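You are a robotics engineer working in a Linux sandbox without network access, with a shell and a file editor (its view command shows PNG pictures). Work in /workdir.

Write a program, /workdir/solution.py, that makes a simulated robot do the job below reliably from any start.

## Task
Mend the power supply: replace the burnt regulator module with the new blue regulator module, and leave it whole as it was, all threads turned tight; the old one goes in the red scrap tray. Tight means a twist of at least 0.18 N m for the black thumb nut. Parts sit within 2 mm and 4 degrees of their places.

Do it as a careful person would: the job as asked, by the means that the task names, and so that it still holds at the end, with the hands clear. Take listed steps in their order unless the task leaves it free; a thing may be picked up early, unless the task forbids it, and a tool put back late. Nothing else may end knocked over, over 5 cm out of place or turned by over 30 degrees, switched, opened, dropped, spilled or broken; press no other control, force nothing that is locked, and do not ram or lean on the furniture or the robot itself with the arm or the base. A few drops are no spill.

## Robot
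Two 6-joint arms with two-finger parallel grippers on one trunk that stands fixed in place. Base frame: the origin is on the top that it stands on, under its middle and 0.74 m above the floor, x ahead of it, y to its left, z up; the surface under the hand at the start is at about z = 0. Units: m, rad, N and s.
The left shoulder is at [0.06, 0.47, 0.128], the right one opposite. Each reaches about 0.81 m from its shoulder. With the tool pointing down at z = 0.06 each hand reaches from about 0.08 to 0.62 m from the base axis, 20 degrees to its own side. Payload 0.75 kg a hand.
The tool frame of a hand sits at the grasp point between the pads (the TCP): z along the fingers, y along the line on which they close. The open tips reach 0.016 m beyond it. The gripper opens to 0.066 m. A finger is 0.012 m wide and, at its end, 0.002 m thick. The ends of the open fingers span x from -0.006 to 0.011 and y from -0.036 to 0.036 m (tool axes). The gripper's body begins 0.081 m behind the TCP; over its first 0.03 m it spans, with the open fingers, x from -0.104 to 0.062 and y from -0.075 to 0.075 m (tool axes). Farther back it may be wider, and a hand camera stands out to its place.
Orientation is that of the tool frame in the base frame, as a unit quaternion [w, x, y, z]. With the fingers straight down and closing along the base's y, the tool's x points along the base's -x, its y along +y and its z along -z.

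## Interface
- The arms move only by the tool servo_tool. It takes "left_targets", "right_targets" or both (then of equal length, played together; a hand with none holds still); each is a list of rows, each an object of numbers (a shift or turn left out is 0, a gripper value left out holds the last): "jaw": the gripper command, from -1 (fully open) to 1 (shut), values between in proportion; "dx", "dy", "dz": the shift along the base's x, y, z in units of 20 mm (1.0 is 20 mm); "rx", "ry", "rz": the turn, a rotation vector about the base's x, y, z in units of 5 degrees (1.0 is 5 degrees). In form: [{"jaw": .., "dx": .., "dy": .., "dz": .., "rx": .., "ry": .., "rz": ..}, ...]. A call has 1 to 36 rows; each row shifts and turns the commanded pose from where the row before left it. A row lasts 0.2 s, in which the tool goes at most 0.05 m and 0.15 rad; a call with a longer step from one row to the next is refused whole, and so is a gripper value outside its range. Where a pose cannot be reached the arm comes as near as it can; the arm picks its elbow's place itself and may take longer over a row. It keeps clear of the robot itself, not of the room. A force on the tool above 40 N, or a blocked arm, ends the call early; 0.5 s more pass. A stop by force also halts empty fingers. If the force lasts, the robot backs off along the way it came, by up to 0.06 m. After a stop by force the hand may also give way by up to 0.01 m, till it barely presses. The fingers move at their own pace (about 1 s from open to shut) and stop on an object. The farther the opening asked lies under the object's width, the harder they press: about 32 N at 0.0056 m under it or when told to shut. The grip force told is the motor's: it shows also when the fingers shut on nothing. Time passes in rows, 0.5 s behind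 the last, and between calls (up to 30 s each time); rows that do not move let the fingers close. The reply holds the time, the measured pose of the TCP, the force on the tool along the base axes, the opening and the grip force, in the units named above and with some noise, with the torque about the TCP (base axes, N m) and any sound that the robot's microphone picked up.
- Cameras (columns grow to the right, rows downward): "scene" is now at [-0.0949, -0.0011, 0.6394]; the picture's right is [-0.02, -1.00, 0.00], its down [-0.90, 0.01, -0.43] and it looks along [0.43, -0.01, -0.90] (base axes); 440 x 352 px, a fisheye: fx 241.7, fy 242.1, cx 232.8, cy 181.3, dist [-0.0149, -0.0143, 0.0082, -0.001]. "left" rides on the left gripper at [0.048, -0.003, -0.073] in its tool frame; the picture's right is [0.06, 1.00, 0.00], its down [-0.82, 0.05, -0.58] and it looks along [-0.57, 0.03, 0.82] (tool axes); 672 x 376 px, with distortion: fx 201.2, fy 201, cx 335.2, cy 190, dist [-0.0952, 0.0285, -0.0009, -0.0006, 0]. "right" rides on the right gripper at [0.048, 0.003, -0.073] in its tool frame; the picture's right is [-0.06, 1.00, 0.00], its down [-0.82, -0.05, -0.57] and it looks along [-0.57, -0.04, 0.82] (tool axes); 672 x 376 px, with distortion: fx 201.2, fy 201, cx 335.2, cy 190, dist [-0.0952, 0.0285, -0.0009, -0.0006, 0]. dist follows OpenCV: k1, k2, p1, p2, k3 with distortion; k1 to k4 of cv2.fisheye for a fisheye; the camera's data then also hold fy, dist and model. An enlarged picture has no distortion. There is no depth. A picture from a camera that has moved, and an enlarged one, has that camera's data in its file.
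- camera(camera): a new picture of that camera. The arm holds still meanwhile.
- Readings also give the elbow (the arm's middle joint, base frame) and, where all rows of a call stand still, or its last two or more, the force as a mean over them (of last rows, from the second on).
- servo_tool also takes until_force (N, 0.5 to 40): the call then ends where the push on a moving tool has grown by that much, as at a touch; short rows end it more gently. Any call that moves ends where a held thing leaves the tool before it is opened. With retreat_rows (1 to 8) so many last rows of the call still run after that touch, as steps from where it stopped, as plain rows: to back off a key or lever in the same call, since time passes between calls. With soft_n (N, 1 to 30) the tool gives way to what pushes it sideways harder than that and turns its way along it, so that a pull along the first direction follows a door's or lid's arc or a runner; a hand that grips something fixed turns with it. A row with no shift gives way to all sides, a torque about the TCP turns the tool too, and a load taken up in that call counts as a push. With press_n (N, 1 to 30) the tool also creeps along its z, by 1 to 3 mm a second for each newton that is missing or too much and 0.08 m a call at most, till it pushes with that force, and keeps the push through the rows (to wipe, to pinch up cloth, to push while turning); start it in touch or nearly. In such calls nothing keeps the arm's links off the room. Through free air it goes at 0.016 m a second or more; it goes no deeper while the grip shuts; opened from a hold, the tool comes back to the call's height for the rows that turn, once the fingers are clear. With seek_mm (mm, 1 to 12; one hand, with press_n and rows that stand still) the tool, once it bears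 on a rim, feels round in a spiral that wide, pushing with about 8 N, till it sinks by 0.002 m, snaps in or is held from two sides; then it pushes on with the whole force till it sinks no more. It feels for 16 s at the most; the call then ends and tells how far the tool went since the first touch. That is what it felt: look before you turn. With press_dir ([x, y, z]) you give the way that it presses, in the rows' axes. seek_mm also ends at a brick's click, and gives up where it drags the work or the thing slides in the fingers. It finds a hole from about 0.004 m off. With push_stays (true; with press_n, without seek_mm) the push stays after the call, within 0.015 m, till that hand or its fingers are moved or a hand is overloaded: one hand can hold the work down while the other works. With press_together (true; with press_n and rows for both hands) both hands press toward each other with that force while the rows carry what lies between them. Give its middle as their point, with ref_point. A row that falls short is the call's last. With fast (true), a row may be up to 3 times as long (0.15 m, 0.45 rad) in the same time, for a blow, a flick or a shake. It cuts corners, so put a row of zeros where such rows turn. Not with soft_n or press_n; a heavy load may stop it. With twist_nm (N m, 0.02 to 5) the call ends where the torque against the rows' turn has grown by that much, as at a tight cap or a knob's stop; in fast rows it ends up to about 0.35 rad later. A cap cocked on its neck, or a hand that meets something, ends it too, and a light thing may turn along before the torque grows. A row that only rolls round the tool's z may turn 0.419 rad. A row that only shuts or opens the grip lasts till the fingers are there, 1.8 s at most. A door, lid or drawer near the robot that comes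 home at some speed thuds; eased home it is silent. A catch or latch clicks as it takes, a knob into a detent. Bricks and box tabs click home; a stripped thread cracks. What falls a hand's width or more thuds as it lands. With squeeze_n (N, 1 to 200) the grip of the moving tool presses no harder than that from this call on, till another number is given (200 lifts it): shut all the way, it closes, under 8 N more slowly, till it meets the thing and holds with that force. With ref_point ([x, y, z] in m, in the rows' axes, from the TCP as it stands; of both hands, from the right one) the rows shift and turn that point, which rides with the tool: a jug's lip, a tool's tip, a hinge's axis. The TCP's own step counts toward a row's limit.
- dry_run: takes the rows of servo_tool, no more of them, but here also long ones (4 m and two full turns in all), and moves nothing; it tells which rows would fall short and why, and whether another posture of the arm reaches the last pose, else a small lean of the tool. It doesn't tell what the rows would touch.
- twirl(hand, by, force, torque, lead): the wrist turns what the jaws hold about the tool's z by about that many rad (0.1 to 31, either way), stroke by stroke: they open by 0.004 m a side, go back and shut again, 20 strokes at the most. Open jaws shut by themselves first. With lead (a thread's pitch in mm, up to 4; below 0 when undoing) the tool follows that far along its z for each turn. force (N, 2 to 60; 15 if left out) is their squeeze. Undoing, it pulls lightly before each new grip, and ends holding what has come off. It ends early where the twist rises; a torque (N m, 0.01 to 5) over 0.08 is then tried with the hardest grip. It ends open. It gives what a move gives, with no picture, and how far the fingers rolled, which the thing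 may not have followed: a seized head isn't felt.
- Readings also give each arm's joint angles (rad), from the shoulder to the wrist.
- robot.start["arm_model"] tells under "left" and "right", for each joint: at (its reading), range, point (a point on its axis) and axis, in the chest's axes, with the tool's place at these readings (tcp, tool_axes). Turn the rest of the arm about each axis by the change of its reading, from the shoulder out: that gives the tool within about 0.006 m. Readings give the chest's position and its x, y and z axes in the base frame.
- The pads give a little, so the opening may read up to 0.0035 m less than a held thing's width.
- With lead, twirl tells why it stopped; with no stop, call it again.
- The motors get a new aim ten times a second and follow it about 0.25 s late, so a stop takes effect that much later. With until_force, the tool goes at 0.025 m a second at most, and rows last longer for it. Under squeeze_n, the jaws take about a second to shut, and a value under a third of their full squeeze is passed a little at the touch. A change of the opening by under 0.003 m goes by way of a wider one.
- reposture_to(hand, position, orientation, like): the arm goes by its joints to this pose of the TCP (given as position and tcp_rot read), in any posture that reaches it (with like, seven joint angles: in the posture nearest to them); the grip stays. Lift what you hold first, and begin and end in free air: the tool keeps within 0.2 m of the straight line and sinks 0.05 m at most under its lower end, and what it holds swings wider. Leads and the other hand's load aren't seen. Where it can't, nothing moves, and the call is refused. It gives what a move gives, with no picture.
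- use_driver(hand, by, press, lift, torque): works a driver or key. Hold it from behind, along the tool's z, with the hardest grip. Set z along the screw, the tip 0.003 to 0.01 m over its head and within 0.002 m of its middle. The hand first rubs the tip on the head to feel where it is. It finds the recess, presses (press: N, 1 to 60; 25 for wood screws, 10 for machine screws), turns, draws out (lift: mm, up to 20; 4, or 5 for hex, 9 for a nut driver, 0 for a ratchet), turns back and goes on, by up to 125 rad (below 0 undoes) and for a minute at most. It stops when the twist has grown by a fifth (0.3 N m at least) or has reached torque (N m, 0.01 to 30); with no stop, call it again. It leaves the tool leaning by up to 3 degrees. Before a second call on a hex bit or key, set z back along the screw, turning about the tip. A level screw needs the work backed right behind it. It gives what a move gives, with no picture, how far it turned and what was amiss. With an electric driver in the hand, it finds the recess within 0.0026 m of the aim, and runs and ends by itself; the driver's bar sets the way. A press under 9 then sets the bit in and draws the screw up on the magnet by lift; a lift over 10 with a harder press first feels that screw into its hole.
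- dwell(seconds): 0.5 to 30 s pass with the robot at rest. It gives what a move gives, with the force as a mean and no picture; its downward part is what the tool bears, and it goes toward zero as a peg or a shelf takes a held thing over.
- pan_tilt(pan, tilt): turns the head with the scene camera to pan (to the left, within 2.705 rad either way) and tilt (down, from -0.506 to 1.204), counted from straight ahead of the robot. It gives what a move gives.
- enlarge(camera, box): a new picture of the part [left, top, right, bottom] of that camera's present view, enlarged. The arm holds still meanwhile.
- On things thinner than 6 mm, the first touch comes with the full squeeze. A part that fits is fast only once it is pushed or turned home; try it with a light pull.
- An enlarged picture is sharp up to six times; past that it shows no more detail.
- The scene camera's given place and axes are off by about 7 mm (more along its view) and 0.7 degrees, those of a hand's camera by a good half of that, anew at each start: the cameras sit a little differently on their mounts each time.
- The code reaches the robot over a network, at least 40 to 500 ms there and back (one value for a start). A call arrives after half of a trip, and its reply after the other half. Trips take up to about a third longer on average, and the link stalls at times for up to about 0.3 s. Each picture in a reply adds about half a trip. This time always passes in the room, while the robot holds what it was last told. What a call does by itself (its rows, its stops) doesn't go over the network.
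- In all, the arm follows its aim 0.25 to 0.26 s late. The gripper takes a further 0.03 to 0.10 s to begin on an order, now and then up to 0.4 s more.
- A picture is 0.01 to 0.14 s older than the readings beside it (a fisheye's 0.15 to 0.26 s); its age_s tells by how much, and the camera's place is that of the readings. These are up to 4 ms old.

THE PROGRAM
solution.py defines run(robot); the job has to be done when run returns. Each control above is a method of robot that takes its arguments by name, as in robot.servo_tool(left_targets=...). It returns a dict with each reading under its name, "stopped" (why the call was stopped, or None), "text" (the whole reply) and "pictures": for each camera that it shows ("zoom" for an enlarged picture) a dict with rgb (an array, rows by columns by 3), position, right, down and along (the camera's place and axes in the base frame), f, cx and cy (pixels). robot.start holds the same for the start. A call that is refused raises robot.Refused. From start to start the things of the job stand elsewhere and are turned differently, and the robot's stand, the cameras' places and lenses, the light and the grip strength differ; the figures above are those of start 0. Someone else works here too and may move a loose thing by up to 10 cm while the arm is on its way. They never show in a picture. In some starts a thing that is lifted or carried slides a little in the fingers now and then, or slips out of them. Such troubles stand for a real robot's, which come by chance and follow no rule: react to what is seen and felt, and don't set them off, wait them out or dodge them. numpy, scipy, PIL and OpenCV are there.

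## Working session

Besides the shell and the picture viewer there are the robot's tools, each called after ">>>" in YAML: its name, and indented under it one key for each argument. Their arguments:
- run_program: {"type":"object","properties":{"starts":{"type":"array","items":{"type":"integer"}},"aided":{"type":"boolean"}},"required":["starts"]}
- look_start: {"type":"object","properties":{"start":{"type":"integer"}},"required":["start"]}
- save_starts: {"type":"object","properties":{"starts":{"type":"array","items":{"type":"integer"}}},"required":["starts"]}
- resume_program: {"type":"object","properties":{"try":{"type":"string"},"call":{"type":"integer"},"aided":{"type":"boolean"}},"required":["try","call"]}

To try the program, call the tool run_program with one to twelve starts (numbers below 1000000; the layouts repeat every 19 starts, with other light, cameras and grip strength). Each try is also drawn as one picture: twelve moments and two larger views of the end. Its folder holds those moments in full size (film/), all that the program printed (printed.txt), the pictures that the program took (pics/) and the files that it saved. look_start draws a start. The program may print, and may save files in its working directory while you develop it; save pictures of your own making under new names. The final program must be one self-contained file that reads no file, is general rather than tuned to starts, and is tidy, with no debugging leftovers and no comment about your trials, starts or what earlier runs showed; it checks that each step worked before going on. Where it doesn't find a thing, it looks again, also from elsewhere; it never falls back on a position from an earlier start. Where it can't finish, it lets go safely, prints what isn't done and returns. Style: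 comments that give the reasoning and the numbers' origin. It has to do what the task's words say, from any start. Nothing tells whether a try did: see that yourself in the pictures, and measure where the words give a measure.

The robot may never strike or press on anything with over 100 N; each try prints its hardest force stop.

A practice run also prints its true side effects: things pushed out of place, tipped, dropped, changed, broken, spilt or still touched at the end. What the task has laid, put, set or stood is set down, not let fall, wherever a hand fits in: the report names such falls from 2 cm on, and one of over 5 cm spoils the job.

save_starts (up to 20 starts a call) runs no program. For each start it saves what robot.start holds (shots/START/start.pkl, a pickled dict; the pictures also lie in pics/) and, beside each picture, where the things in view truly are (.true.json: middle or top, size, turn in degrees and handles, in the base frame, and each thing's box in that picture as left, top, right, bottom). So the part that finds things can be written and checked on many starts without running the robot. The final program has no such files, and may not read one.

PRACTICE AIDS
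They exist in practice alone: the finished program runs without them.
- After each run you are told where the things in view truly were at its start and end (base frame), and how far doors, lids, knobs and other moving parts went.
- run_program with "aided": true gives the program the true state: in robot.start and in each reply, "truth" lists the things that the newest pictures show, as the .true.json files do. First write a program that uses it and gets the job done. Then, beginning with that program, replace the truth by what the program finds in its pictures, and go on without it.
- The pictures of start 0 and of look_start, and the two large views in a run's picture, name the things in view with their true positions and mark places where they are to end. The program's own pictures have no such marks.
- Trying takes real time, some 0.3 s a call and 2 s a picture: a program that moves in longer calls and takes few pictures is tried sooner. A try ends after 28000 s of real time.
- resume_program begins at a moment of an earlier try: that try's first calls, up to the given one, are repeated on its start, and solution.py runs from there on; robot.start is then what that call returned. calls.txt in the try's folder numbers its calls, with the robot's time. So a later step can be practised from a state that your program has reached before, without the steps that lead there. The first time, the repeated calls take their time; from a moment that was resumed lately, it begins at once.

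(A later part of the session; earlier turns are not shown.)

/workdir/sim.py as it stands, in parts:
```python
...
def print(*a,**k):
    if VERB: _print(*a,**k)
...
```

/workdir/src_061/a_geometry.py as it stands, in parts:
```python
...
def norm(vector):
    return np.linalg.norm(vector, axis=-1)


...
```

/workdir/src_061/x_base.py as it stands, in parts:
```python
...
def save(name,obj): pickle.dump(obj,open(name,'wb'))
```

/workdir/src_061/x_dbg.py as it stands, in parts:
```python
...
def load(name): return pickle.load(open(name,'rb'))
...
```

>>> run_program:
  starts: [125,112,113,114,115,116]

```text
start 125: the program ran to its end; ended at 1363 s after 847 calls; force stops 0; side effects: none; picture: runs/065_start125/film.png
truly, at the start (base frame, m): power supply chassis middle [0.41, 0.056, 0.042], turned -95.0 degrees; power supply cover middle [0.41, 0.056, 0.053], turned -95.0 degrees; blue regulator module middle [0.308, 0.19, 0.01], turned -17.0 degrees; black thumb nut middle [0.414, 0.114, 0.079], turned -95.0 degrees; black thumb nut middle [0.405, -0.002, 0.079], turned -95.0 degrees; red scrap tray top [0.413, 0.236, 0.004], turned 9.0 degrees; sound card middle [0.362, -0.127, 0.044], turned -90.0 degrees; processor card middle [0.33, -0.127, 0.044], turned -90.0 degrees; program card middle [0.394, -0.127, 0.044], turned -90.0 degrees; serial card middle [0.298, -0.127, 0.044], turned -90.0 degrees; spacer sleeve middle [0.452, -0.078, 0.046], turned 90.0 degrees; video card middle [0.266, -0.127, 0.044], turned -90.0 degrees; spacer sleeve middle [0.452, -0.124, 0.046], turned 90.0 degrees; memory card middle [0.234, -0.127, 0.044], turned -90.0 degrees; pink card holder middle [0.315, -0.127, 0.018], turned -90.0 degrees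; green blade fuse middle [0.452, -0.172, 0.024], turned -90.0 degrees
truly, at the end (base frame, m): power supply chassis middle [0.406, 0.056, 0.042], turned -96.0 degrees; power supply cover middle [0.406, 0.056, 0.053], turned -96.0 degrees; blue regulator module middle [0.409, 0.028, 0.041], turned -95.0 degrees; black thumb nut middle [0.412, 0.113, 0.079], turned -13.0 degrees; black thumb nut middle [0.401, -0.002, 0.079], turned -30.0 degrees; burnt regulator module middle [0.428, 0.239, 0.014], turned -113.0 degrees; red scrap tray top [0.414, 0.237, 0.004], turned 9.0 degrees; pink module holder middle [0.285, 0.265, 0.011], turned -90.0 degrees; red scrap tray middle [0.414, 0.237, 0.014], turned -171.0 degrees; holding bar middle [0.34, -0.423, 0.018], turned -90.0 degrees; pink bar rest middle [0.34, -0.423, 0.007], turned -90.0 degrees; power supply leaflet middle [0.618, 0.268, 0.133], turned -86.0 degrees; spacer sleeve middle [0.452, -0.078, 0.046], turned 90.0 degrees; video card middle [0.266, -0.127, 0.044], turned -90.0 degrees; serial card middle [0.298, -0.127, 0.044], turned -90.0 degrees; memory card middle [0.234, -0.127, 0.044], turned -90.0 degrees
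a thumb nut is tightened to 0.30 N m
a thumb nut is tightened to 0.27 N m
The power supply is mended.

start 112: the program ran to its end; ended at 1243 s after 798 calls; force stops 0; side effects: none; picture: runs/065_start112/film.png
truly, at the start (base frame, m): power supply chassis middle [0.268, 0.11, 0.042], turned -122.0 degrees; power supply cover middle [0.268, 0.11, 0.053], turned -122.0 degrees; blue regulator module middle [0.43, 0.114, 0.01], turned 127.0 degrees; black thumb nut middle [0.299, 0.16, 0.079], turned -122.0 degrees; black thumb nut middle [0.237, 0.061, 0.079], turned -122.0 degrees; red scrap tray top [0.376, 0.328, 0.004], turned 105.0 degrees; holding bar middle [0.34, -0.423, 0.018], turned -90.0 degrees; pink bar rest middle [0.34, -0.423, 0.007], turned -90.0 degrees; computer leaflet middle [0.614, -0.298, 0.133], turned -90.0 degrees; red scrap tray middle [0.376, 0.328, 0.014], turned -75.0 degrees; pink module holder middle [0.285, 0.265, 0.011], turned -90.0 degrees; green blade fuse middle [0.452, -0.172, 0.024], turned -90.0 degrees; program card middle [0.394, -0.127, 0.044], turned -90.0 degrees; sound card middle [0.362, -0.127, 0.044], turned -90.0 degrees; processor card middle [0.33, -0.127, 0.044], turned -90.0 degrees; spacer sleeve middle [0.452, -0.124, 0.046], turned 90.0 degrees
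truly, at the end (base frame, m): power supply chassis middle [0.266, 0.117, 0.042], turned -124.0 degrees; power supply cover middle [0.266, 0.117, 0.053], turned -124.0 degrees; blue regulator module middle [0.254, 0.092, 0.041], turned -124.0 degrees; black thumb nut middle [0.298, 0.165, 0.079], turned 24.0 degrees; black thumb nut middle [0.233, 0.069, 0.079], turned -5.0 degrees; burnt regulator module middle [0.385, 0.312, 0.022], turned -157.0 degrees; red scrap tray top [0.376, 0.328, 0.004], turned 105.0 degrees; pink module holder middle [0.285, 0.265, 0.011], turned -90.0 degrees; red scrap tray middle [0.376, 0.328, 0.014], turned -75.0 degrees; holding bar middle [0.34, -0.423, 0.018], turned -90.0 degrees; pink bar rest middle [0.34, -0.423, 0.007], turned -90.0 degrees; power supply leaflet middle [0.613, 0.196, 0.133], turned -80.0 degrees; spacer sleeve middle [0.452, -0.078, 0.046], turned 90.0 degrees; video card middle [0.266, -0.127, 0.044], turned -90.0 degrees; serial card middle [0.298, -0.127, 0.044], turned -90.0 degrees; memory card middle [0.234, -0.127, 0.044], turned -90.0 degrees
a thumb nut is tightened to 0.33 N m
a thumb nut is tightened to 0.29 N m
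The power supply is mended.

start 113: the program ran to its end; ended at 1197 s after 770 calls; force stops 0; side effects: none; picture: runs/065_start113/film.png
truly, at the start (base frame, m): power supply chassis middle [0.299, 0.044, 0.042], turned -108.0 degrees; power supply cover middle [0.299, 0.044, 0.053], turned -108.0 degrees; blue regulator module middle [0.206, 0.316, 0.01], turned 18.0 degrees; black thumb nut middle [0.317, 0.099, 0.079], turned -108.0 degrees; black thumb nut middle [0.281, -0.011, 0.079], turned -108.0 degrees; red scrap tray top [0.403, 0.241, 0.004], turned -76.0 degrees; holding bar middle [0.34, -0.423, 0.018], turned -90.0 degrees; pink bar rest middle [0.34, -0.423, 0.007], turned -90.0 degrees; red scrap tray middle [0.403, 0.241, 0.014], turned 104.0 degrees; computer leaflet middle [0.614, -0.298, 0.133], turned -90.0 degrees; pink module holder middle [0.285, 0.265, 0.011], turned -90.0 degrees; power supply leaflet middle [0.617, 0.18, 0.133], turned -87.0 degrees; green blade fuse middle [0.452, -0.172, 0.024], turned -90.0 degrees; program card middle [0.394, -0.127, 0.044], turned -90.0 degrees; sound card middle [0.362, -0.127, 0.044], turned -90.0 degrees; processor card middle [0.33, -0.127, 0.044], turned -90.0 degrees
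truly, at the end (base frame, m): power supply chassis middle [0.292, 0.054, 0.042], turned -106.0 degrees; power supply cover middle [0.292, 0.054, 0.053], turned -106.0 degrees; black thumb nut middle [0.308, 0.109, 0.079], turned 21.0 degrees; black thumb nut middle [0.275, -0.002, 0.079], turned 1.0 degrees; burnt regulator module middle [0.405, 0.232, 0.022], turned -158.0 degrees; red scrap tray top [0.403, 0.241, 0.004], turned -76.0 degrees; pink module holder middle [0.285, 0.265, 0.011], turned -90.0 degrees; red scrap tray middle [0.403, 0.241, 0.014], turned 104.0 degrees; holding bar middle [0.34, -0.423, 0.018], turned -90.0 degrees; pink bar rest middle [0.34, -0.423, 0.007], turned -90.0 degrees; power supply leaflet middle [0.617, 0.18, 0.133], turned -87.0 degrees; spacer sleeve middle [0.452, -0.078, 0.046], turned 90.0 degrees; serial card middle [0.298, -0.127, 0.044], turned -90.0 degrees; video card middle [0.266, -0.127, 0.044], turned -90.0 degrees; processor card middle [0.33, -0.127, 0.044], turned -90.0 degrees; memory card middle [0.234, -0.127, 0.044], turned -90.0 degrees
a thumb nut is tightened to 0.34 N m
a thumb nut is tightened to 0.33 N m
The power supply is mended.

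start 114: the program ran to its end; ended at 1447 s after 839 calls; force stops 0; side effects: none; picture: runs/065_start114/film.png
truly, at the start (base frame, m): power supply chassis middle [0.314, 0.06, 0.042], turned -56.0 degrees; power supply cover middle [0.314, 0.06, 0.053], turned -56.0 degrees; blue regulator module middle [0.395, 0.209, 0.01], turned -114.0 degrees; black thumb nut middle [0.282, 0.109, 0.079], turned -56.0 degrees; black thumb nut middle [0.346, 0.012, 0.079], turned -56.0 degrees; red scrap tray top [0.43, 0.325, 0.004], turned -47.0 degrees; serial card middle [0.298, -0.127, 0.044], turned -90.0 degrees; video card middle [0.266, -0.127, 0.044], turned -90.0 degrees; processor card middle [0.33, -0.127, 0.044], turned -90.0 degrees; memory card middle [0.234, -0.127, 0.044], turned -90.0 degrees; sound card middle [0.362, -0.127, 0.044], turned -90.0 degrees; program card middle [0.394, -0.127, 0.044], turned -90.0 degrees; pink card holder middle [0.315, -0.127, 0.018], turned -90.0 degrees; spacer sleeve middle [0.452, -0.077, 0.046], turned 90.0 degrees; spacer sleeve middle [0.452, -0.123, 0.046], turned 90.0 degrees; pink module holder middle [0.285, 0.266, 0.011], turned -90.0 degrees
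truly, at the end (base frame, m): power supply chassis middle [0.314, 0.062, 0.042], turned -54.0 degrees; power supply cover middle [0.314, 0.061, 0.053], turned -54.0 degrees; blue regulator module middle [0.334, 0.042, 0.042], turned -54.0 degrees; black thumb nut middle [0.28, 0.109, 0.079], turned 68.0 degrees; black thumb nut middle [0.348, 0.014, 0.079], turned 80.0 degrees; burnt regulator module middle [0.422, 0.331, 0.022], turned 54.0 degrees; red scrap tray top [0.432, 0.325, 0.004], turned -47.0 degrees; pink module holder middle [0.285, 0.266, 0.011], turned -90.0 degrees; holding bar middle [0.34, -0.422, 0.018], turned -90.0 degrees; pink bar rest middle [0.34, -0.422, 0.007], turned -90.0 degrees; red scrap tray middle [0.432, 0.325, 0.014], turned 133.0 degrees; spacer sleeve middle [0.452, -0.077, 0.046], turned 90.0 degrees; serial card middle [0.298, -0.127, 0.044], turned -90.0 degrees; video card middle [0.266, -0.127, 0.044], turned -90.0 degrees; processor card middle [0.33, -0.127, 0.044], turned -90.0 degrees; memory card middle [0.234, -0.127, 0.044], turned -90.0 degrees
a thumb nut is tightened to 0.33 N m
a thumb nut is tightened to 0.35 N m
The power supply is mended.

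start 115: the program ran to its end; ended at 1296 s after 854 calls; force stops 0; side effects: none; picture: runs/065_start115/film.png
truly, at the start (base frame, m): power supply chassis middle [0.377, 0.088, 0.042], turned -28.0 degrees; power supply cover middle [0.377, 0.088, 0.053], turned -28.0 degrees; blue regulator module middle [0.22, 0.002, 0.01], turned -169.0 degrees; black thumb nut middle [0.325, 0.115, 0.079], turned -28.0 degrees; black thumb nut middle [0.428, 0.061, 0.079], turned -28.0 degrees; red scrap tray top [0.408, 0.271, 0.004], turned 64.0 degrees; serial card middle [0.298, -0.127, 0.044], turned -90.0 degrees; video card middle [0.266, -0.127, 0.044], turned -90.0 degrees; processor card middle [0.33, -0.127, 0.044], turned -90.0 degrees; memory card middle [0.234, -0.127, 0.044], turned -90.0 degrees; sound card middle [0.362, -0.127, 0.044], turned -90.0 degrees; program card middle [0.394, -0.127, 0.044], turned -90.0 degrees; pink card holder middle [0.315, -0.127, 0.018], turned -90.0 degrees; spacer sleeve middle [0.452, -0.078, 0.046], turned 90.0 degrees; spacer sleeve middle [0.452, -0.124, 0.046], turned 90.0 degrees; pink module holder middle [0.285, 0.265, 0.011], turned -90.0 degrees
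truly, at the end (base frame, m): power supply chassis middle [0.375, 0.103, 0.042], turned -26.0 degrees; power supply cover middle [0.375, 0.103, 0.053], turned -26.0 degrees; blue regulator module middle [0.402, 0.095, 0.042], turned -26.0 degrees; black thumb nut middle [0.323, 0.128, 0.079], turned 135.0 degrees; black thumb nut middle [0.427, 0.077, 0.079], turned 54.0 degrees; burnt regulator module middle [0.417, 0.262, 0.022], turned -157.0 degrees; red scrap tray top [0.408, 0.271, 0.004], turned 64.0 degrees; pink module holder middle [0.285, 0.265, 0.011], turned -90.0 degrees; red scrap tray middle [0.408, 0.271, 0.014], turned -116.0 degrees; holding bar middle [0.34, -0.423, 0.018], turned -90.0 degrees; pink bar rest middle [0.34, -0.423, 0.007], turned -90.0 degrees; power supply leaflet middle [0.62, 0.239, 0.133], turned -85.0 degrees; spacer sleeve middle [0.452, -0.078, 0.046], turned 90.0 degrees; processor card middle [0.33, -0.127, 0.044], turned -90.0 degrees; serial card middle [0.298, -0.127, 0.044], turned -90.0 degrees; video card middle [0.266, -0.127, 0.044], turned -90.0 degrees
trouble: the new module is not where it was
looking for the new module again
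a thumb nut is tightened to 0.38 N m
a thumb nut is tightened to 0.31 N m
The power supply is mended.

start 116: the program ran to its end; ended at 1196 s after 767 calls; force stops 0; side effects: none; picture: runs/065_start116/film.png
truly, at the start (base frame, m): power supply chassis middle [0.298, 0.164, 0.042], turned -100.0 degrees; power supply cover middle [0.298, 0.164, 0.053], turned -100.0 degrees; blue regulator module middle [0.184, 0.231, 0.01], turned 20.0 degrees; black thumb nut middle [0.308, 0.221, 0.079], turned -100.0 degrees; black thumb nut middle [0.288, 0.107, 0.079], turned -100.0 degrees; red scrap tray top [0.279, 0.355, 0.004], turned 77.0 degrees; red scrap tray middle [0.279, 0.355, 0.014], turned -103.0 degrees; holding bar middle [0.24, -0.323, 0.018], turned -90.0 degrees; pink bar rest middle [0.24, -0.323, 0.007], turned -90.0 degrees; pink module holder middle [0.185, 0.365, 0.011], turned -90.0 degrees; power supply leaflet middle [0.529, 0.312, 0.133], turned -75.0 degrees; computer leaflet middle [0.514, -0.198, 0.133], turned -90.0 degrees; spacer sleeve middle [0.352, 0.022, 0.046], turned 90.0 degrees; green blade fuse middle [0.352, -0.072, 0.024], turned -90.0 degrees
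truly, at the end (base frame, m): power supply chassis middle [0.29, 0.173, 0.042], turned -103.0 degrees; power supply cover middle [0.289, 0.174, 0.053], turned -103.0 degrees; blue regulator module middle [0.288, 0.145, 0.041], turned -103.0 degrees; black thumb nut middle [0.303, 0.229, 0.079], turned 13.0 degrees; black thumb nut middle [0.276, 0.117, 0.079], turned 5.0 degrees; burnt regulator module middle [0.288, 0.347, 0.028], turned -58.0 degrees; red scrap tray top [0.279, 0.355, 0.004], turned 77.0 degrees; spacer sleeve middle [0.352, 0.022, 0.046], turned 90.0 degrees; red scrap tray middle [0.279, 0.355, 0.014], turned -103.0 degrees; program card middle [0.294, -0.027, 0.044], turned -90.0 degrees; holding bar middle [0.24, -0.323, 0.018], turned -90.0 degrees; sound card middle [0.262, -0.027, 0.044], turned -90.0 degrees; spacer sleeve middle [0.352, -0.024, 0.046], turned 90.0 degrees; processor card middle [0.23, -0.027, 0.044], turned -90.0 degrees; power supply leaflet middle [0.529, 0.312, 0.133], turned -75.0 degrees; pink bar rest middle [0.24, -0.323, 0.007], turned -90.0 degrees
a thumb nut is tightened to 0.30 N m
a thumb nut is tightened to 0.34 N m
The power supply is mended.
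```

```bash
cd /workdir; python3 - <<'E'
import json,glob,numpy as np
from PIL import Image
def near(run,p,dist=.02,n=3):
    out=[]
    for f in sorted(glob.glob(f'runs/{run}/pics/*_zoom.json')):
        d=json.load(open(f)); o=np.array(d['position']); a=np.array(d['along']); v=np.array(p)-o
        if np.linalg.norm(v-a*(v@a))<dist and np.linalg.norm(v)<.3: out.append(f[:-5]+'.png')
    return out
A=near('065_start116',(.279,.355,.015),.025); print([a[-12:] for a in A])
B=near('065_start113',(.292+.027*np.cos(-1.85),.054+.027*np.sin(-1.85),.04),.014); print([a[-12:] for a in B])
ims=[Image.open(f).convert('RGB').resize((560,315)) for f in [A[-1],B[-1]]]
M=Image.new('RGB',(1120,315)); [M.paste(im,(560*k,0)) for k,im in enumerate(ims)]; M.save('/tmp/chk1.png')
E
```

```text
['404_zoom.png']
['485_zoom.png', '487_zoom.png', '490_zoom.png', '492_zoom.png', '495_zoom.png', '635_zoom.png', '643_zoom.png', '650_zoom.png', '659_zoom.png', '666_zoom.png', '673_zoom.png']
```

View /tmp/chk1.png

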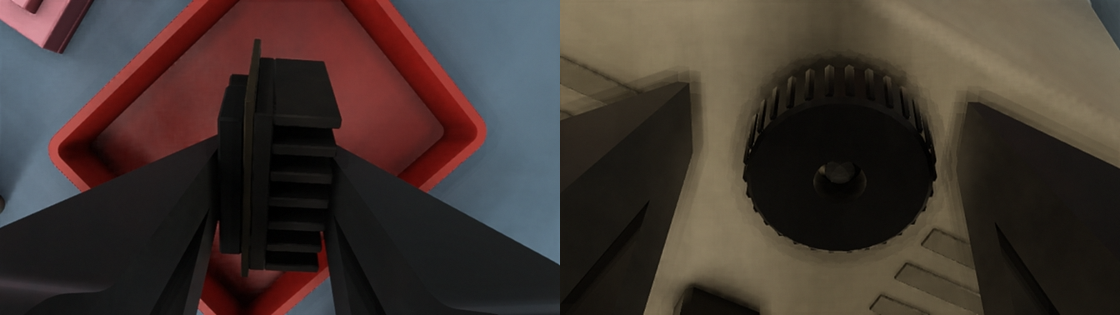

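>>> run_program:
  starts: [117,118,119,120,121,122]

```text
start 117: the program ran to its end; ended at 1562 s after 891 calls; force stops 0; side effects: none; picture: runs/066_start117/film.png
truly, at the start (base frame, m): power supply chassis middle [0.254, 0.08, 0.042], turned -64.0 degrees; power supply cover middle [0.254, 0.08, 0.053], turned -64.0 degrees; blue regulator module middle [0.407, 0.017, 0.01], turned -5.0 degrees; black thumb nut middle [0.229, 0.132, 0.079], turned -64.0 degrees; black thumb nut middle [0.279, 0.027, 0.079], turned -64.0 degrees; red scrap tray top [0.427, 0.232, 0.004], turned 79.0 degrees; holding bar middle [0.34, -0.423, 0.018], turned -90.0 degrees; pink bar rest middle [0.34, -0.423, 0.007], turned -90.0 degrees; computer leaflet middle [0.614, -0.298, 0.133], turned -90.0 degrees; pink module holder middle [0.285, 0.265, 0.011], turned -90.0 degrees; green blade fuse middle [0.452, -0.172, 0.024], turned -90.0 degrees; red scrap tray middle [0.427, 0.232, 0.014], turned -101.0 degrees; program card middle [0.394, -0.127, 0.044], turned -90.0 degrees; sound card middle [0.362, -0.127, 0.044], turned -90.0 degrees; processor card middle [0.33, -0.127, 0.044], turned -90.0 degrees; spacer sleeve middle [0.452, -0.124, 0.046], turned 90.0 degrees
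truly, at the end (base frame, m): power supply chassis middle [0.25, 0.077, 0.042], turned -66.0 degrees; power supply cover middle [0.25, 0.077, 0.053], turned -66.0 degrees; blue regulator module middle [0.266, 0.054, 0.042], turned -66.0 degrees; black thumb nut middle [0.226, 0.13, 0.079], turned 49.0 degrees; black thumb nut middle [0.273, 0.024, 0.079], turned 62.0 degrees; burnt regulator module middle [0.429, 0.221, 0.022], turned -176.0 degrees; red scrap tray top [0.427, 0.232, 0.004], turned 79.0 degrees; pink module holder middle [0.285, 0.265, 0.011], turned -90.0 degrees; red scrap tray middle [0.427, 0.232, 0.014], turned -101.0 degrees; holding bar middle [0.34, -0.423, 0.018], turned -90.0 degrees; pink bar rest middle [0.34, -0.423, 0.007], turned -90.0 degrees; power supply leaflet middle [0.6, 0.206, 0.133], turned -92.0 degrees; spacer sleeve middle [0.452, -0.078, 0.046], turned 90.0 degrees; video card middle [0.266, -0.127, 0.044], turned -90.0 degrees; serial card middle [0.298, -0.127, 0.044], turned -90.0 degrees; memory card middle [0.234, -0.127, 0.044], turned -90.0 degrees
a thumb nut is tightened to 0.32 N m
a thumb nut is tightened to 0.30 N m
The power supply is mended.

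start 118: the program ran to its end; ended at 1362 s after 835 calls; force stops 0; side effects: none; picture: runs/066_start118/film.png
truly, at the start (base frame, m): power supply chassis middle [0.262, 0.079, 0.042], turned -67.0 degrees; power supply cover middle [0.262, 0.079, 0.053], turned -67.0 degrees; blue regulator module middle [0.398, 0.037, 0.01], turned -116.0 degrees; black thumb nut middle [0.239, 0.132, 0.079], turned -67.0 degrees; black thumb nut middle [0.285, 0.026, 0.079], turned -67.0 degrees; red scrap tray top [0.404, 0.245, 0.004], turned -22.0 degrees; sound card middle [0.362, -0.127, 0.044], turned -90.0 degrees; processor card middle [0.33, -0.127, 0.044], turned -90.0 degrees; program card middle [0.394, -0.127, 0.044], turned -90.0 degrees; serial card middle [0.298, -0.127, 0.044], turned -90.0 degrees; spacer sleeve middle [0.452, -0.077, 0.046], turned 90.0 degrees; video card middle [0.266, -0.127, 0.044], turned -90.0 degrees; spacer sleeve middle [0.452, -0.123, 0.046], turned 90.0 degrees; memory card middle [0.234, -0.127, 0.044], turned -90.0 degrees; pink module holder middle [0.285, 0.266, 0.011], turned -90.0 degrees; pink card holder middle [0.315, -0.127, 0.018], turned -90.0 degrees
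truly, at the end (base frame, m): power supply chassis middle [0.263, 0.079, 0.042], turned -68.0 degrees; power supply cover middle [0.264, 0.078, 0.053], turned -68.0 degrees; blue regulator module middle [0.278, 0.055, 0.041], turned -68.0 degrees; black thumb nut middle [0.241, 0.132, 0.079], turned -12.0 degrees; black thumb nut middle [0.285, 0.025, 0.079], turned 61.0 degrees; burnt regulator module middle [0.405, 0.231, 0.022], turned 164.0 degrees; red scrap tray top [0.405, 0.245, 0.004], turned -22.0 degrees; pink module holder middle [0.285, 0.266, 0.011], turned -90.0 degrees; red scrap tray middle [0.405, 0.245, 0.014], turned 158.0 degrees; holding bar middle [0.34, -0.422, 0.018], turned -90.0 degrees; pink bar rest middle [0.34, -0.422, 0.007], turned -90.0 degrees; power supply leaflet middle [0.581, 0.287, 0.133], turned -89.0 degrees; spacer sleeve middle [0.452, -0.077, 0.046], turned 90.0 degrees; serial card middle [0.298, -0.127, 0.044], turned -90.0 degrees; processor card middle [0.33, -0.127, 0.044], turned -90.0 degrees; video card middle [0.266, -0.127, 0.044], turned -90.0 degrees
a thumb nut is tightened to 0.31 N m
a thumb nut is tightened to 0.27 N m
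The power supply is mended.

start 119: the program ran to its end; ended at 1315 s after 767 calls; force stops 0; side effects: none; picture: runs/066_start119/film.png
truly, at the start (base frame, m): power supply chassis middle [0.395, 0.104, 0.042], turned -59.0 degrees; power supply cover middle [0.395, 0.104, 0.053], turned -59.0 degrees; blue regulator module middle [0.309, 0.339, 0.01], turned 57.0 degrees; black thumb nut middle [0.365, 0.154, 0.079], turned -59.0 degrees; black thumb nut middle [0.425, 0.054, 0.079], turned -59.0 degrees; red scrap tray top [0.191, 0.153, 0.004], turned -142.0 degrees; serial card middle [0.298, -0.127, 0.044], turned -90.0 degrees; video card middle [0.266, -0.127, 0.044], turned -90.0 degrees; processor card middle [0.33, -0.127, 0.044], turned -90.0 degrees; memory card middle [0.234, -0.127, 0.044], turned -90.0 degrees; sound card middle [0.362, -0.127, 0.044], turned -90.0 degrees; program card middle [0.394, -0.127, 0.044], turned -90.0 degrees; pink card holder middle [0.315, -0.127, 0.018], turned -90.0 degrees; spacer sleeve middle [0.452, -0.078, 0.046], turned 90.0 degrees; spacer sleeve middle [0.452, -0.124, 0.046], turned 90.0 degrees; green blade fuse middle [0.452, -0.172, 0.024], turned -90.0 degrees
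truly, at the end (base frame, m): power supply chassis middle [0.387, 0.107, 0.042], turned -62.0 degrees; power supply cover middle [0.386, 0.107, 0.053], turned -62.0 degrees; blue regulator module middle [0.404, 0.085, 0.041], turned -62.0 degrees; black thumb nut middle [0.36, 0.158, 0.079], turned 31.0 degrees; black thumb nut middle [0.414, 0.056, 0.079], turned 27.0 degrees; burnt regulator module middle [0.204, 0.145, 0.022], turned -134.0 degrees; red scrap tray top [0.191, 0.153, 0.004], turned -142.0 degrees; pink module holder middle [0.285, 0.265, 0.011], turned -90.0 degrees; red scrap tray middle [0.191, 0.153, 0.014], turned 38.0 degrees; holding bar middle [0.34, -0.423, 0.018], turned -90.0 degrees; pink bar rest middle [0.34, -0.423, 0.007], turned -90.0 degrees; power supply leaflet middle [0.623, 0.186, 0.133], turned -90.0 degrees; spacer sleeve middle [0.452, -0.078, 0.046], turned 90.0 degrees; serial card middle [0.298, -0.127, 0.044], turned -90.0 degrees; processor card middle [0.33, -0.127, 0.044], turned -90.0 degrees; video card middle [0.266, -0.127, 0.044], turned -90.0 degrees
a thumb nut is tightened to 0.35 N m
a thumb nut is tightened to 0.31 N m
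The power supply is mended.

start 120: the program ran to its end; ended at 1361 s after 858 calls; force stops 0; side effects: none; picture: runs/066_start120/film.png
truly, at the start (base frame, m): power supply chassis middle [0.261, 0.033, 0.042], turned -92.0 degrees; power supply cover middle [0.261, 0.033, 0.053], turned -92.0 degrees; blue regulator module middle [0.269, 0.183, 0.01], turned 144.0 degrees; black thumb nut middle [0.263, 0.091, 0.079], turned -92.0 degrees; black thumb nut middle [0.26, -0.025, 0.079], turned -92.0 degrees; red scrap tray top [0.389, 0.247, 0.004], turned 19.0 degrees; sound card middle [0.362, -0.127, 0.044], turned -90.0 degrees; processor card middle [0.33, -0.127, 0.044], turned -90.0 degrees; program card middle [0.394, -0.127, 0.044], turned -90.0 degrees; serial card middle [0.298, -0.127, 0.044], turned -90.0 degrees; video card middle [0.266, -0.127, 0.044], turned -90.0 degrees; spacer sleeve middle [0.452, -0.077, 0.046], turned 90.0 degrees; spacer sleeve middle [0.452, -0.123, 0.046], turned 90.0 degrees; memory card middle [0.234, -0.127, 0.044], turned -90.0 degrees; pink card holder middle [0.315, -0.127, 0.018], turned -90.0 degrees; green blade fuse middle [0.452, -0.171, 0.024], turned -90.0 degrees
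truly, at the end (base frame, m): power supply chassis middle [0.256, 0.047, 0.042], turned -96.0 degrees; power supply cover middle [0.256, 0.047, 0.053], turned -96.0 degrees; blue regulator module middle [0.258, 0.019, 0.041], turned -96.0 degrees; black thumb nut middle [0.262, 0.104, 0.079], turned 43.0 degrees; black thumb nut middle [0.25, -0.011, 0.079], turned 118.0 degrees; burnt regulator module middle [0.414, 0.251, 0.014], turned -165.0 degrees; red scrap tray top [0.389, 0.247, 0.004], turned 19.0 degrees; pink module holder middle [0.285, 0.266, 0.011], turned -90.0 degrees; red scrap tray middle [0.389, 0.247, 0.014], turned -161.0 degrees; holding bar middle [0.34, -0.422, 0.018], turned -90.0 degrees; pink bar rest middle [0.34, -0.422, 0.007], turned -90.0 degrees; power supply leaflet middle [0.568, 0.278, 0.133], turned -91.0 degrees; spacer sleeve middle [0.452, -0.077, 0.046], turned 90.0 degrees; video card middle [0.266, -0.127, 0.044], turned -90.0 degrees; serial card middle [0.298, -0.127, 0.044], turned -90.0 degrees; memory card middle [0.234, -0.127, 0.044], turned -90.0 degrees
trouble: the cover slipped out of the fingers
looking for the cover again
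trouble: the cover slipped out of the fingers
looking for the cover again
a thumb nut is tightened to 0.30 N m
a thumb nut is tightened to 0.32 N m
The power supply is mended.

start 121: the program ran to its end; ended at 1170 s after 723 calls; force stops 0; side effects: none; picture: runs/066_start121/film.png
truly, at the start (base frame, m): power supply chassis middle [0.206, 0.076, 0.042], turned -94.0 degrees; power supply cover middle [0.206, 0.076, 0.053], turned -94.0 degrees; blue regulator module middle [0.244, 0.376, 0.01], turned 157.0 degrees; black thumb nut middle [0.211, 0.134, 0.079], turned -94.0 degrees; black thumb nut middle [0.202, 0.018, 0.079], turned -94.0 degrees; red scrap tray top [0.389, 0.232, 0.004], turned 10.0 degrees; holding bar middle [0.29, -0.423, 0.018], turned -90.0 degrees; pink bar rest middle [0.29, -0.423, 0.007], turned -90.0 degrees; computer leaflet middle [0.564, -0.298, 0.133], turned -90.0 degrees; pink module holder middle [0.235, 0.265, 0.011], turned -90.0 degrees; green blade fuse middle [0.402, -0.172, 0.024], turned -90.0 degrees; red scrap tray middle [0.389, 0.232, 0.014], turned -170.0 degrees; program card middle [0.344, -0.127, 0.044], turned -90.0 degrees; spacer sleeve middle [0.402, -0.124, 0.046], turned 90.0 degrees; sound card middle [0.312, -0.127, 0.044], turned -90.0 degrees; pink peg holder middle [0.402, -0.128, 0.013], turned -90.0 degrees
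truly, at the end (base frame, m): power supply chassis middle [0.201, 0.085, 0.042], turned -95.0 degrees; power supply cover middle [0.201, 0.085, 0.053], turned -95.0 degrees; blue regulator module middle [0.203, 0.057, 0.041], turned -95.0 degrees; black thumb nut middle [0.206, 0.143, 0.079], turned 40.0 degrees; black thumb nut middle [0.196, 0.027, 0.079], turned 42.0 degrees; burnt regulator module middle [0.393, 0.22, 0.022], turned -164.0 degrees; red scrap tray top [0.389, 0.231, 0.004], turned 10.0 degrees; red scrap tray middle [0.389, 0.231, 0.014], turned -170.0 degrees; pink module holder middle [0.235, 0.265, 0.011], turned -90.0 degrees; holding bar middle [0.29, -0.423, 0.018], turned -90.0 degrees; pink bar rest middle [0.29, -0.423, 0.007], turned -90.0 degrees; power supply leaflet middle [0.599, 0.202, 0.133], turned -91.0 degrees; spacer sleeve middle [0.402, -0.078, 0.046], turned 90.0 degrees; computer leaflet middle [0.564, -0.298, 0.133], turned -90.0 degrees; processor card middle [0.28, -0.127, 0.044], turned -90.0 degrees; serial card middle [0.248, -0.127, 0.044], turned -90.0 degrees
a thumb nut is tightened to 0.34 N m
a thumb nut is tightened to 0.32 N m
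The power supply is mended.

start 122: the program ran to its end; ended at 1311 s after 830 calls; force stops 0; side effects: none; picture: runs/066_start122/film.png
truly, at the start (base frame, m): power supply chassis middle [0.324, 0.06, 0.042], turned -80.0 degrees; power supply cover middle [0.324, 0.06, 0.053], turned -80.0 degrees; blue regulator module middle [0.199, 0.243, 0.01], turned -176.0 degrees; black thumb nut middle [0.314, 0.117, 0.079], turned -80.0 degrees; black thumb nut middle [0.333, 0.003, 0.079], turned -80.0 degrees; red scrap tray top [0.4, 0.259, 0.004], turned 128.0 degrees; sound card middle [0.362, -0.127, 0.044], turned -90.0 degrees; processor card middle [0.33, -0.127, 0.044], turned -90.0 degrees; program card middle [0.394, -0.127, 0.044], turned -90.0 degrees; serial card middle [0.298, -0.127, 0.044], turned -90.0 degrees; video card middle [0.266, -0.127, 0.044], turned -90.0 degrees; spacer sleeve middle [0.452, -0.078, 0.046], turned 90.0 degrees; spacer sleeve middle [0.452, -0.124, 0.046], turned 90.0 degrees; memory card middle [0.234, -0.127, 0.044], turned -90.0 degrees; pink card holder middle [0.315, -0.127, 0.018], turned -90.0 degrees; green blade fuse middle [0.452, -0.172, 0.024], turned -90.0 degrees
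truly, at the end (base frame, m): power supply chassis middle [0.32, 0.057, 0.042], turned -81.0 degrees; power supply cover middle [0.32, 0.058, 0.053], turned -81.0 degrees; blue regulator module middle [0.33, 0.031, 0.041], turned -81.0 degrees; black thumb nut middle [0.311, 0.114, 0.079], turned 57.0 degrees; black thumb nut middle [0.329, 0.0, 0.079], turned -13.0 degrees; burnt regulator module middle [0.416, 0.25, 0.022], turned -126.0 degrees; red scrap tray top [0.4, 0.259, 0.004], turned 127.0 degrees; pink module holder middle [0.285, 0.265, 0.011], turned -90.0 degrees; red scrap tray middle [0.4, 0.259, 0.014], turned -53.0 degrees; holding bar middle [0.34, -0.423, 0.018], turned -90.0 degrees; pink bar rest middle [0.34, -0.423, 0.007], turned -90.0 degrees; spacer sleeve middle [0.452, -0.078, 0.046], turned 90.0 degrees; power supply leaflet middle [0.638, 0.165, 0.133], turned -99.0 degrees; serial card middle [0.298, -0.127, 0.044], turned -90.0 degrees; processor card middle [0.33, -0.127, 0.044], turned -90.0 degrees; video card middle [0.266, -0.127, 0.044], turned -90.0 degrees
a thumb nut is tightened to 0.33 N m
a thumb nut is tightened to 0.33 N m
The power supply is mended.
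```

```bash
cd /workdir; cmp solution.py data/solution_065.py && echo "solution.py is the tested build"; ls runs/065_start116/pics | grep png | awk -F_ '$1>=400 && $1<=450' | tr '\n' ' '; echo; ls runs/065_start113/pics | grep png | awk -F_ '$1>=490 && $1<=545' | tr '\n' ' '; python3 - <<'E'
import glob
from PIL import Image, ImageDraw
def after(run,n,k): 
    F=[f for f in sorted(glob.glob(f'runs/{run}/pics/*_zoom.png')) if int(f.split('/')[-1].split('_')[0])>n]; return F[:k]
F=after('065_start116',404,6)+after('065_start113',492,6)
M=Image.new('RGB',(1200,900))
for k,f in enumerate(F):
    im=Image.open(f).convert('RGB').resize((400,225)); ImageDraw.Draw(im).text((4,4),f.split('/')[1][4:]+' '+f.split('/')[-1],fill=(255,255,0)); M.paste(im,(400*(k%3),225*(k//3)))
M.save('/tmp/chk2.png')
E
```

```text
solution.py is the tested build
401_zoom.png 404_zoom.png 418_zoom.png 420_zoom.png 423_zoom.png 426_zoom.png 430_zoom.png 443_zoom.png 447_zoom.png 449_zoom.png 
490_zoom.png 492_zoom.png 495_zoom.png 514_zoom.png 516_zoom.png 520_zoom.png 523_zoom.png 527_zoom.png 536_zoom.png 539_zoom.png 
```

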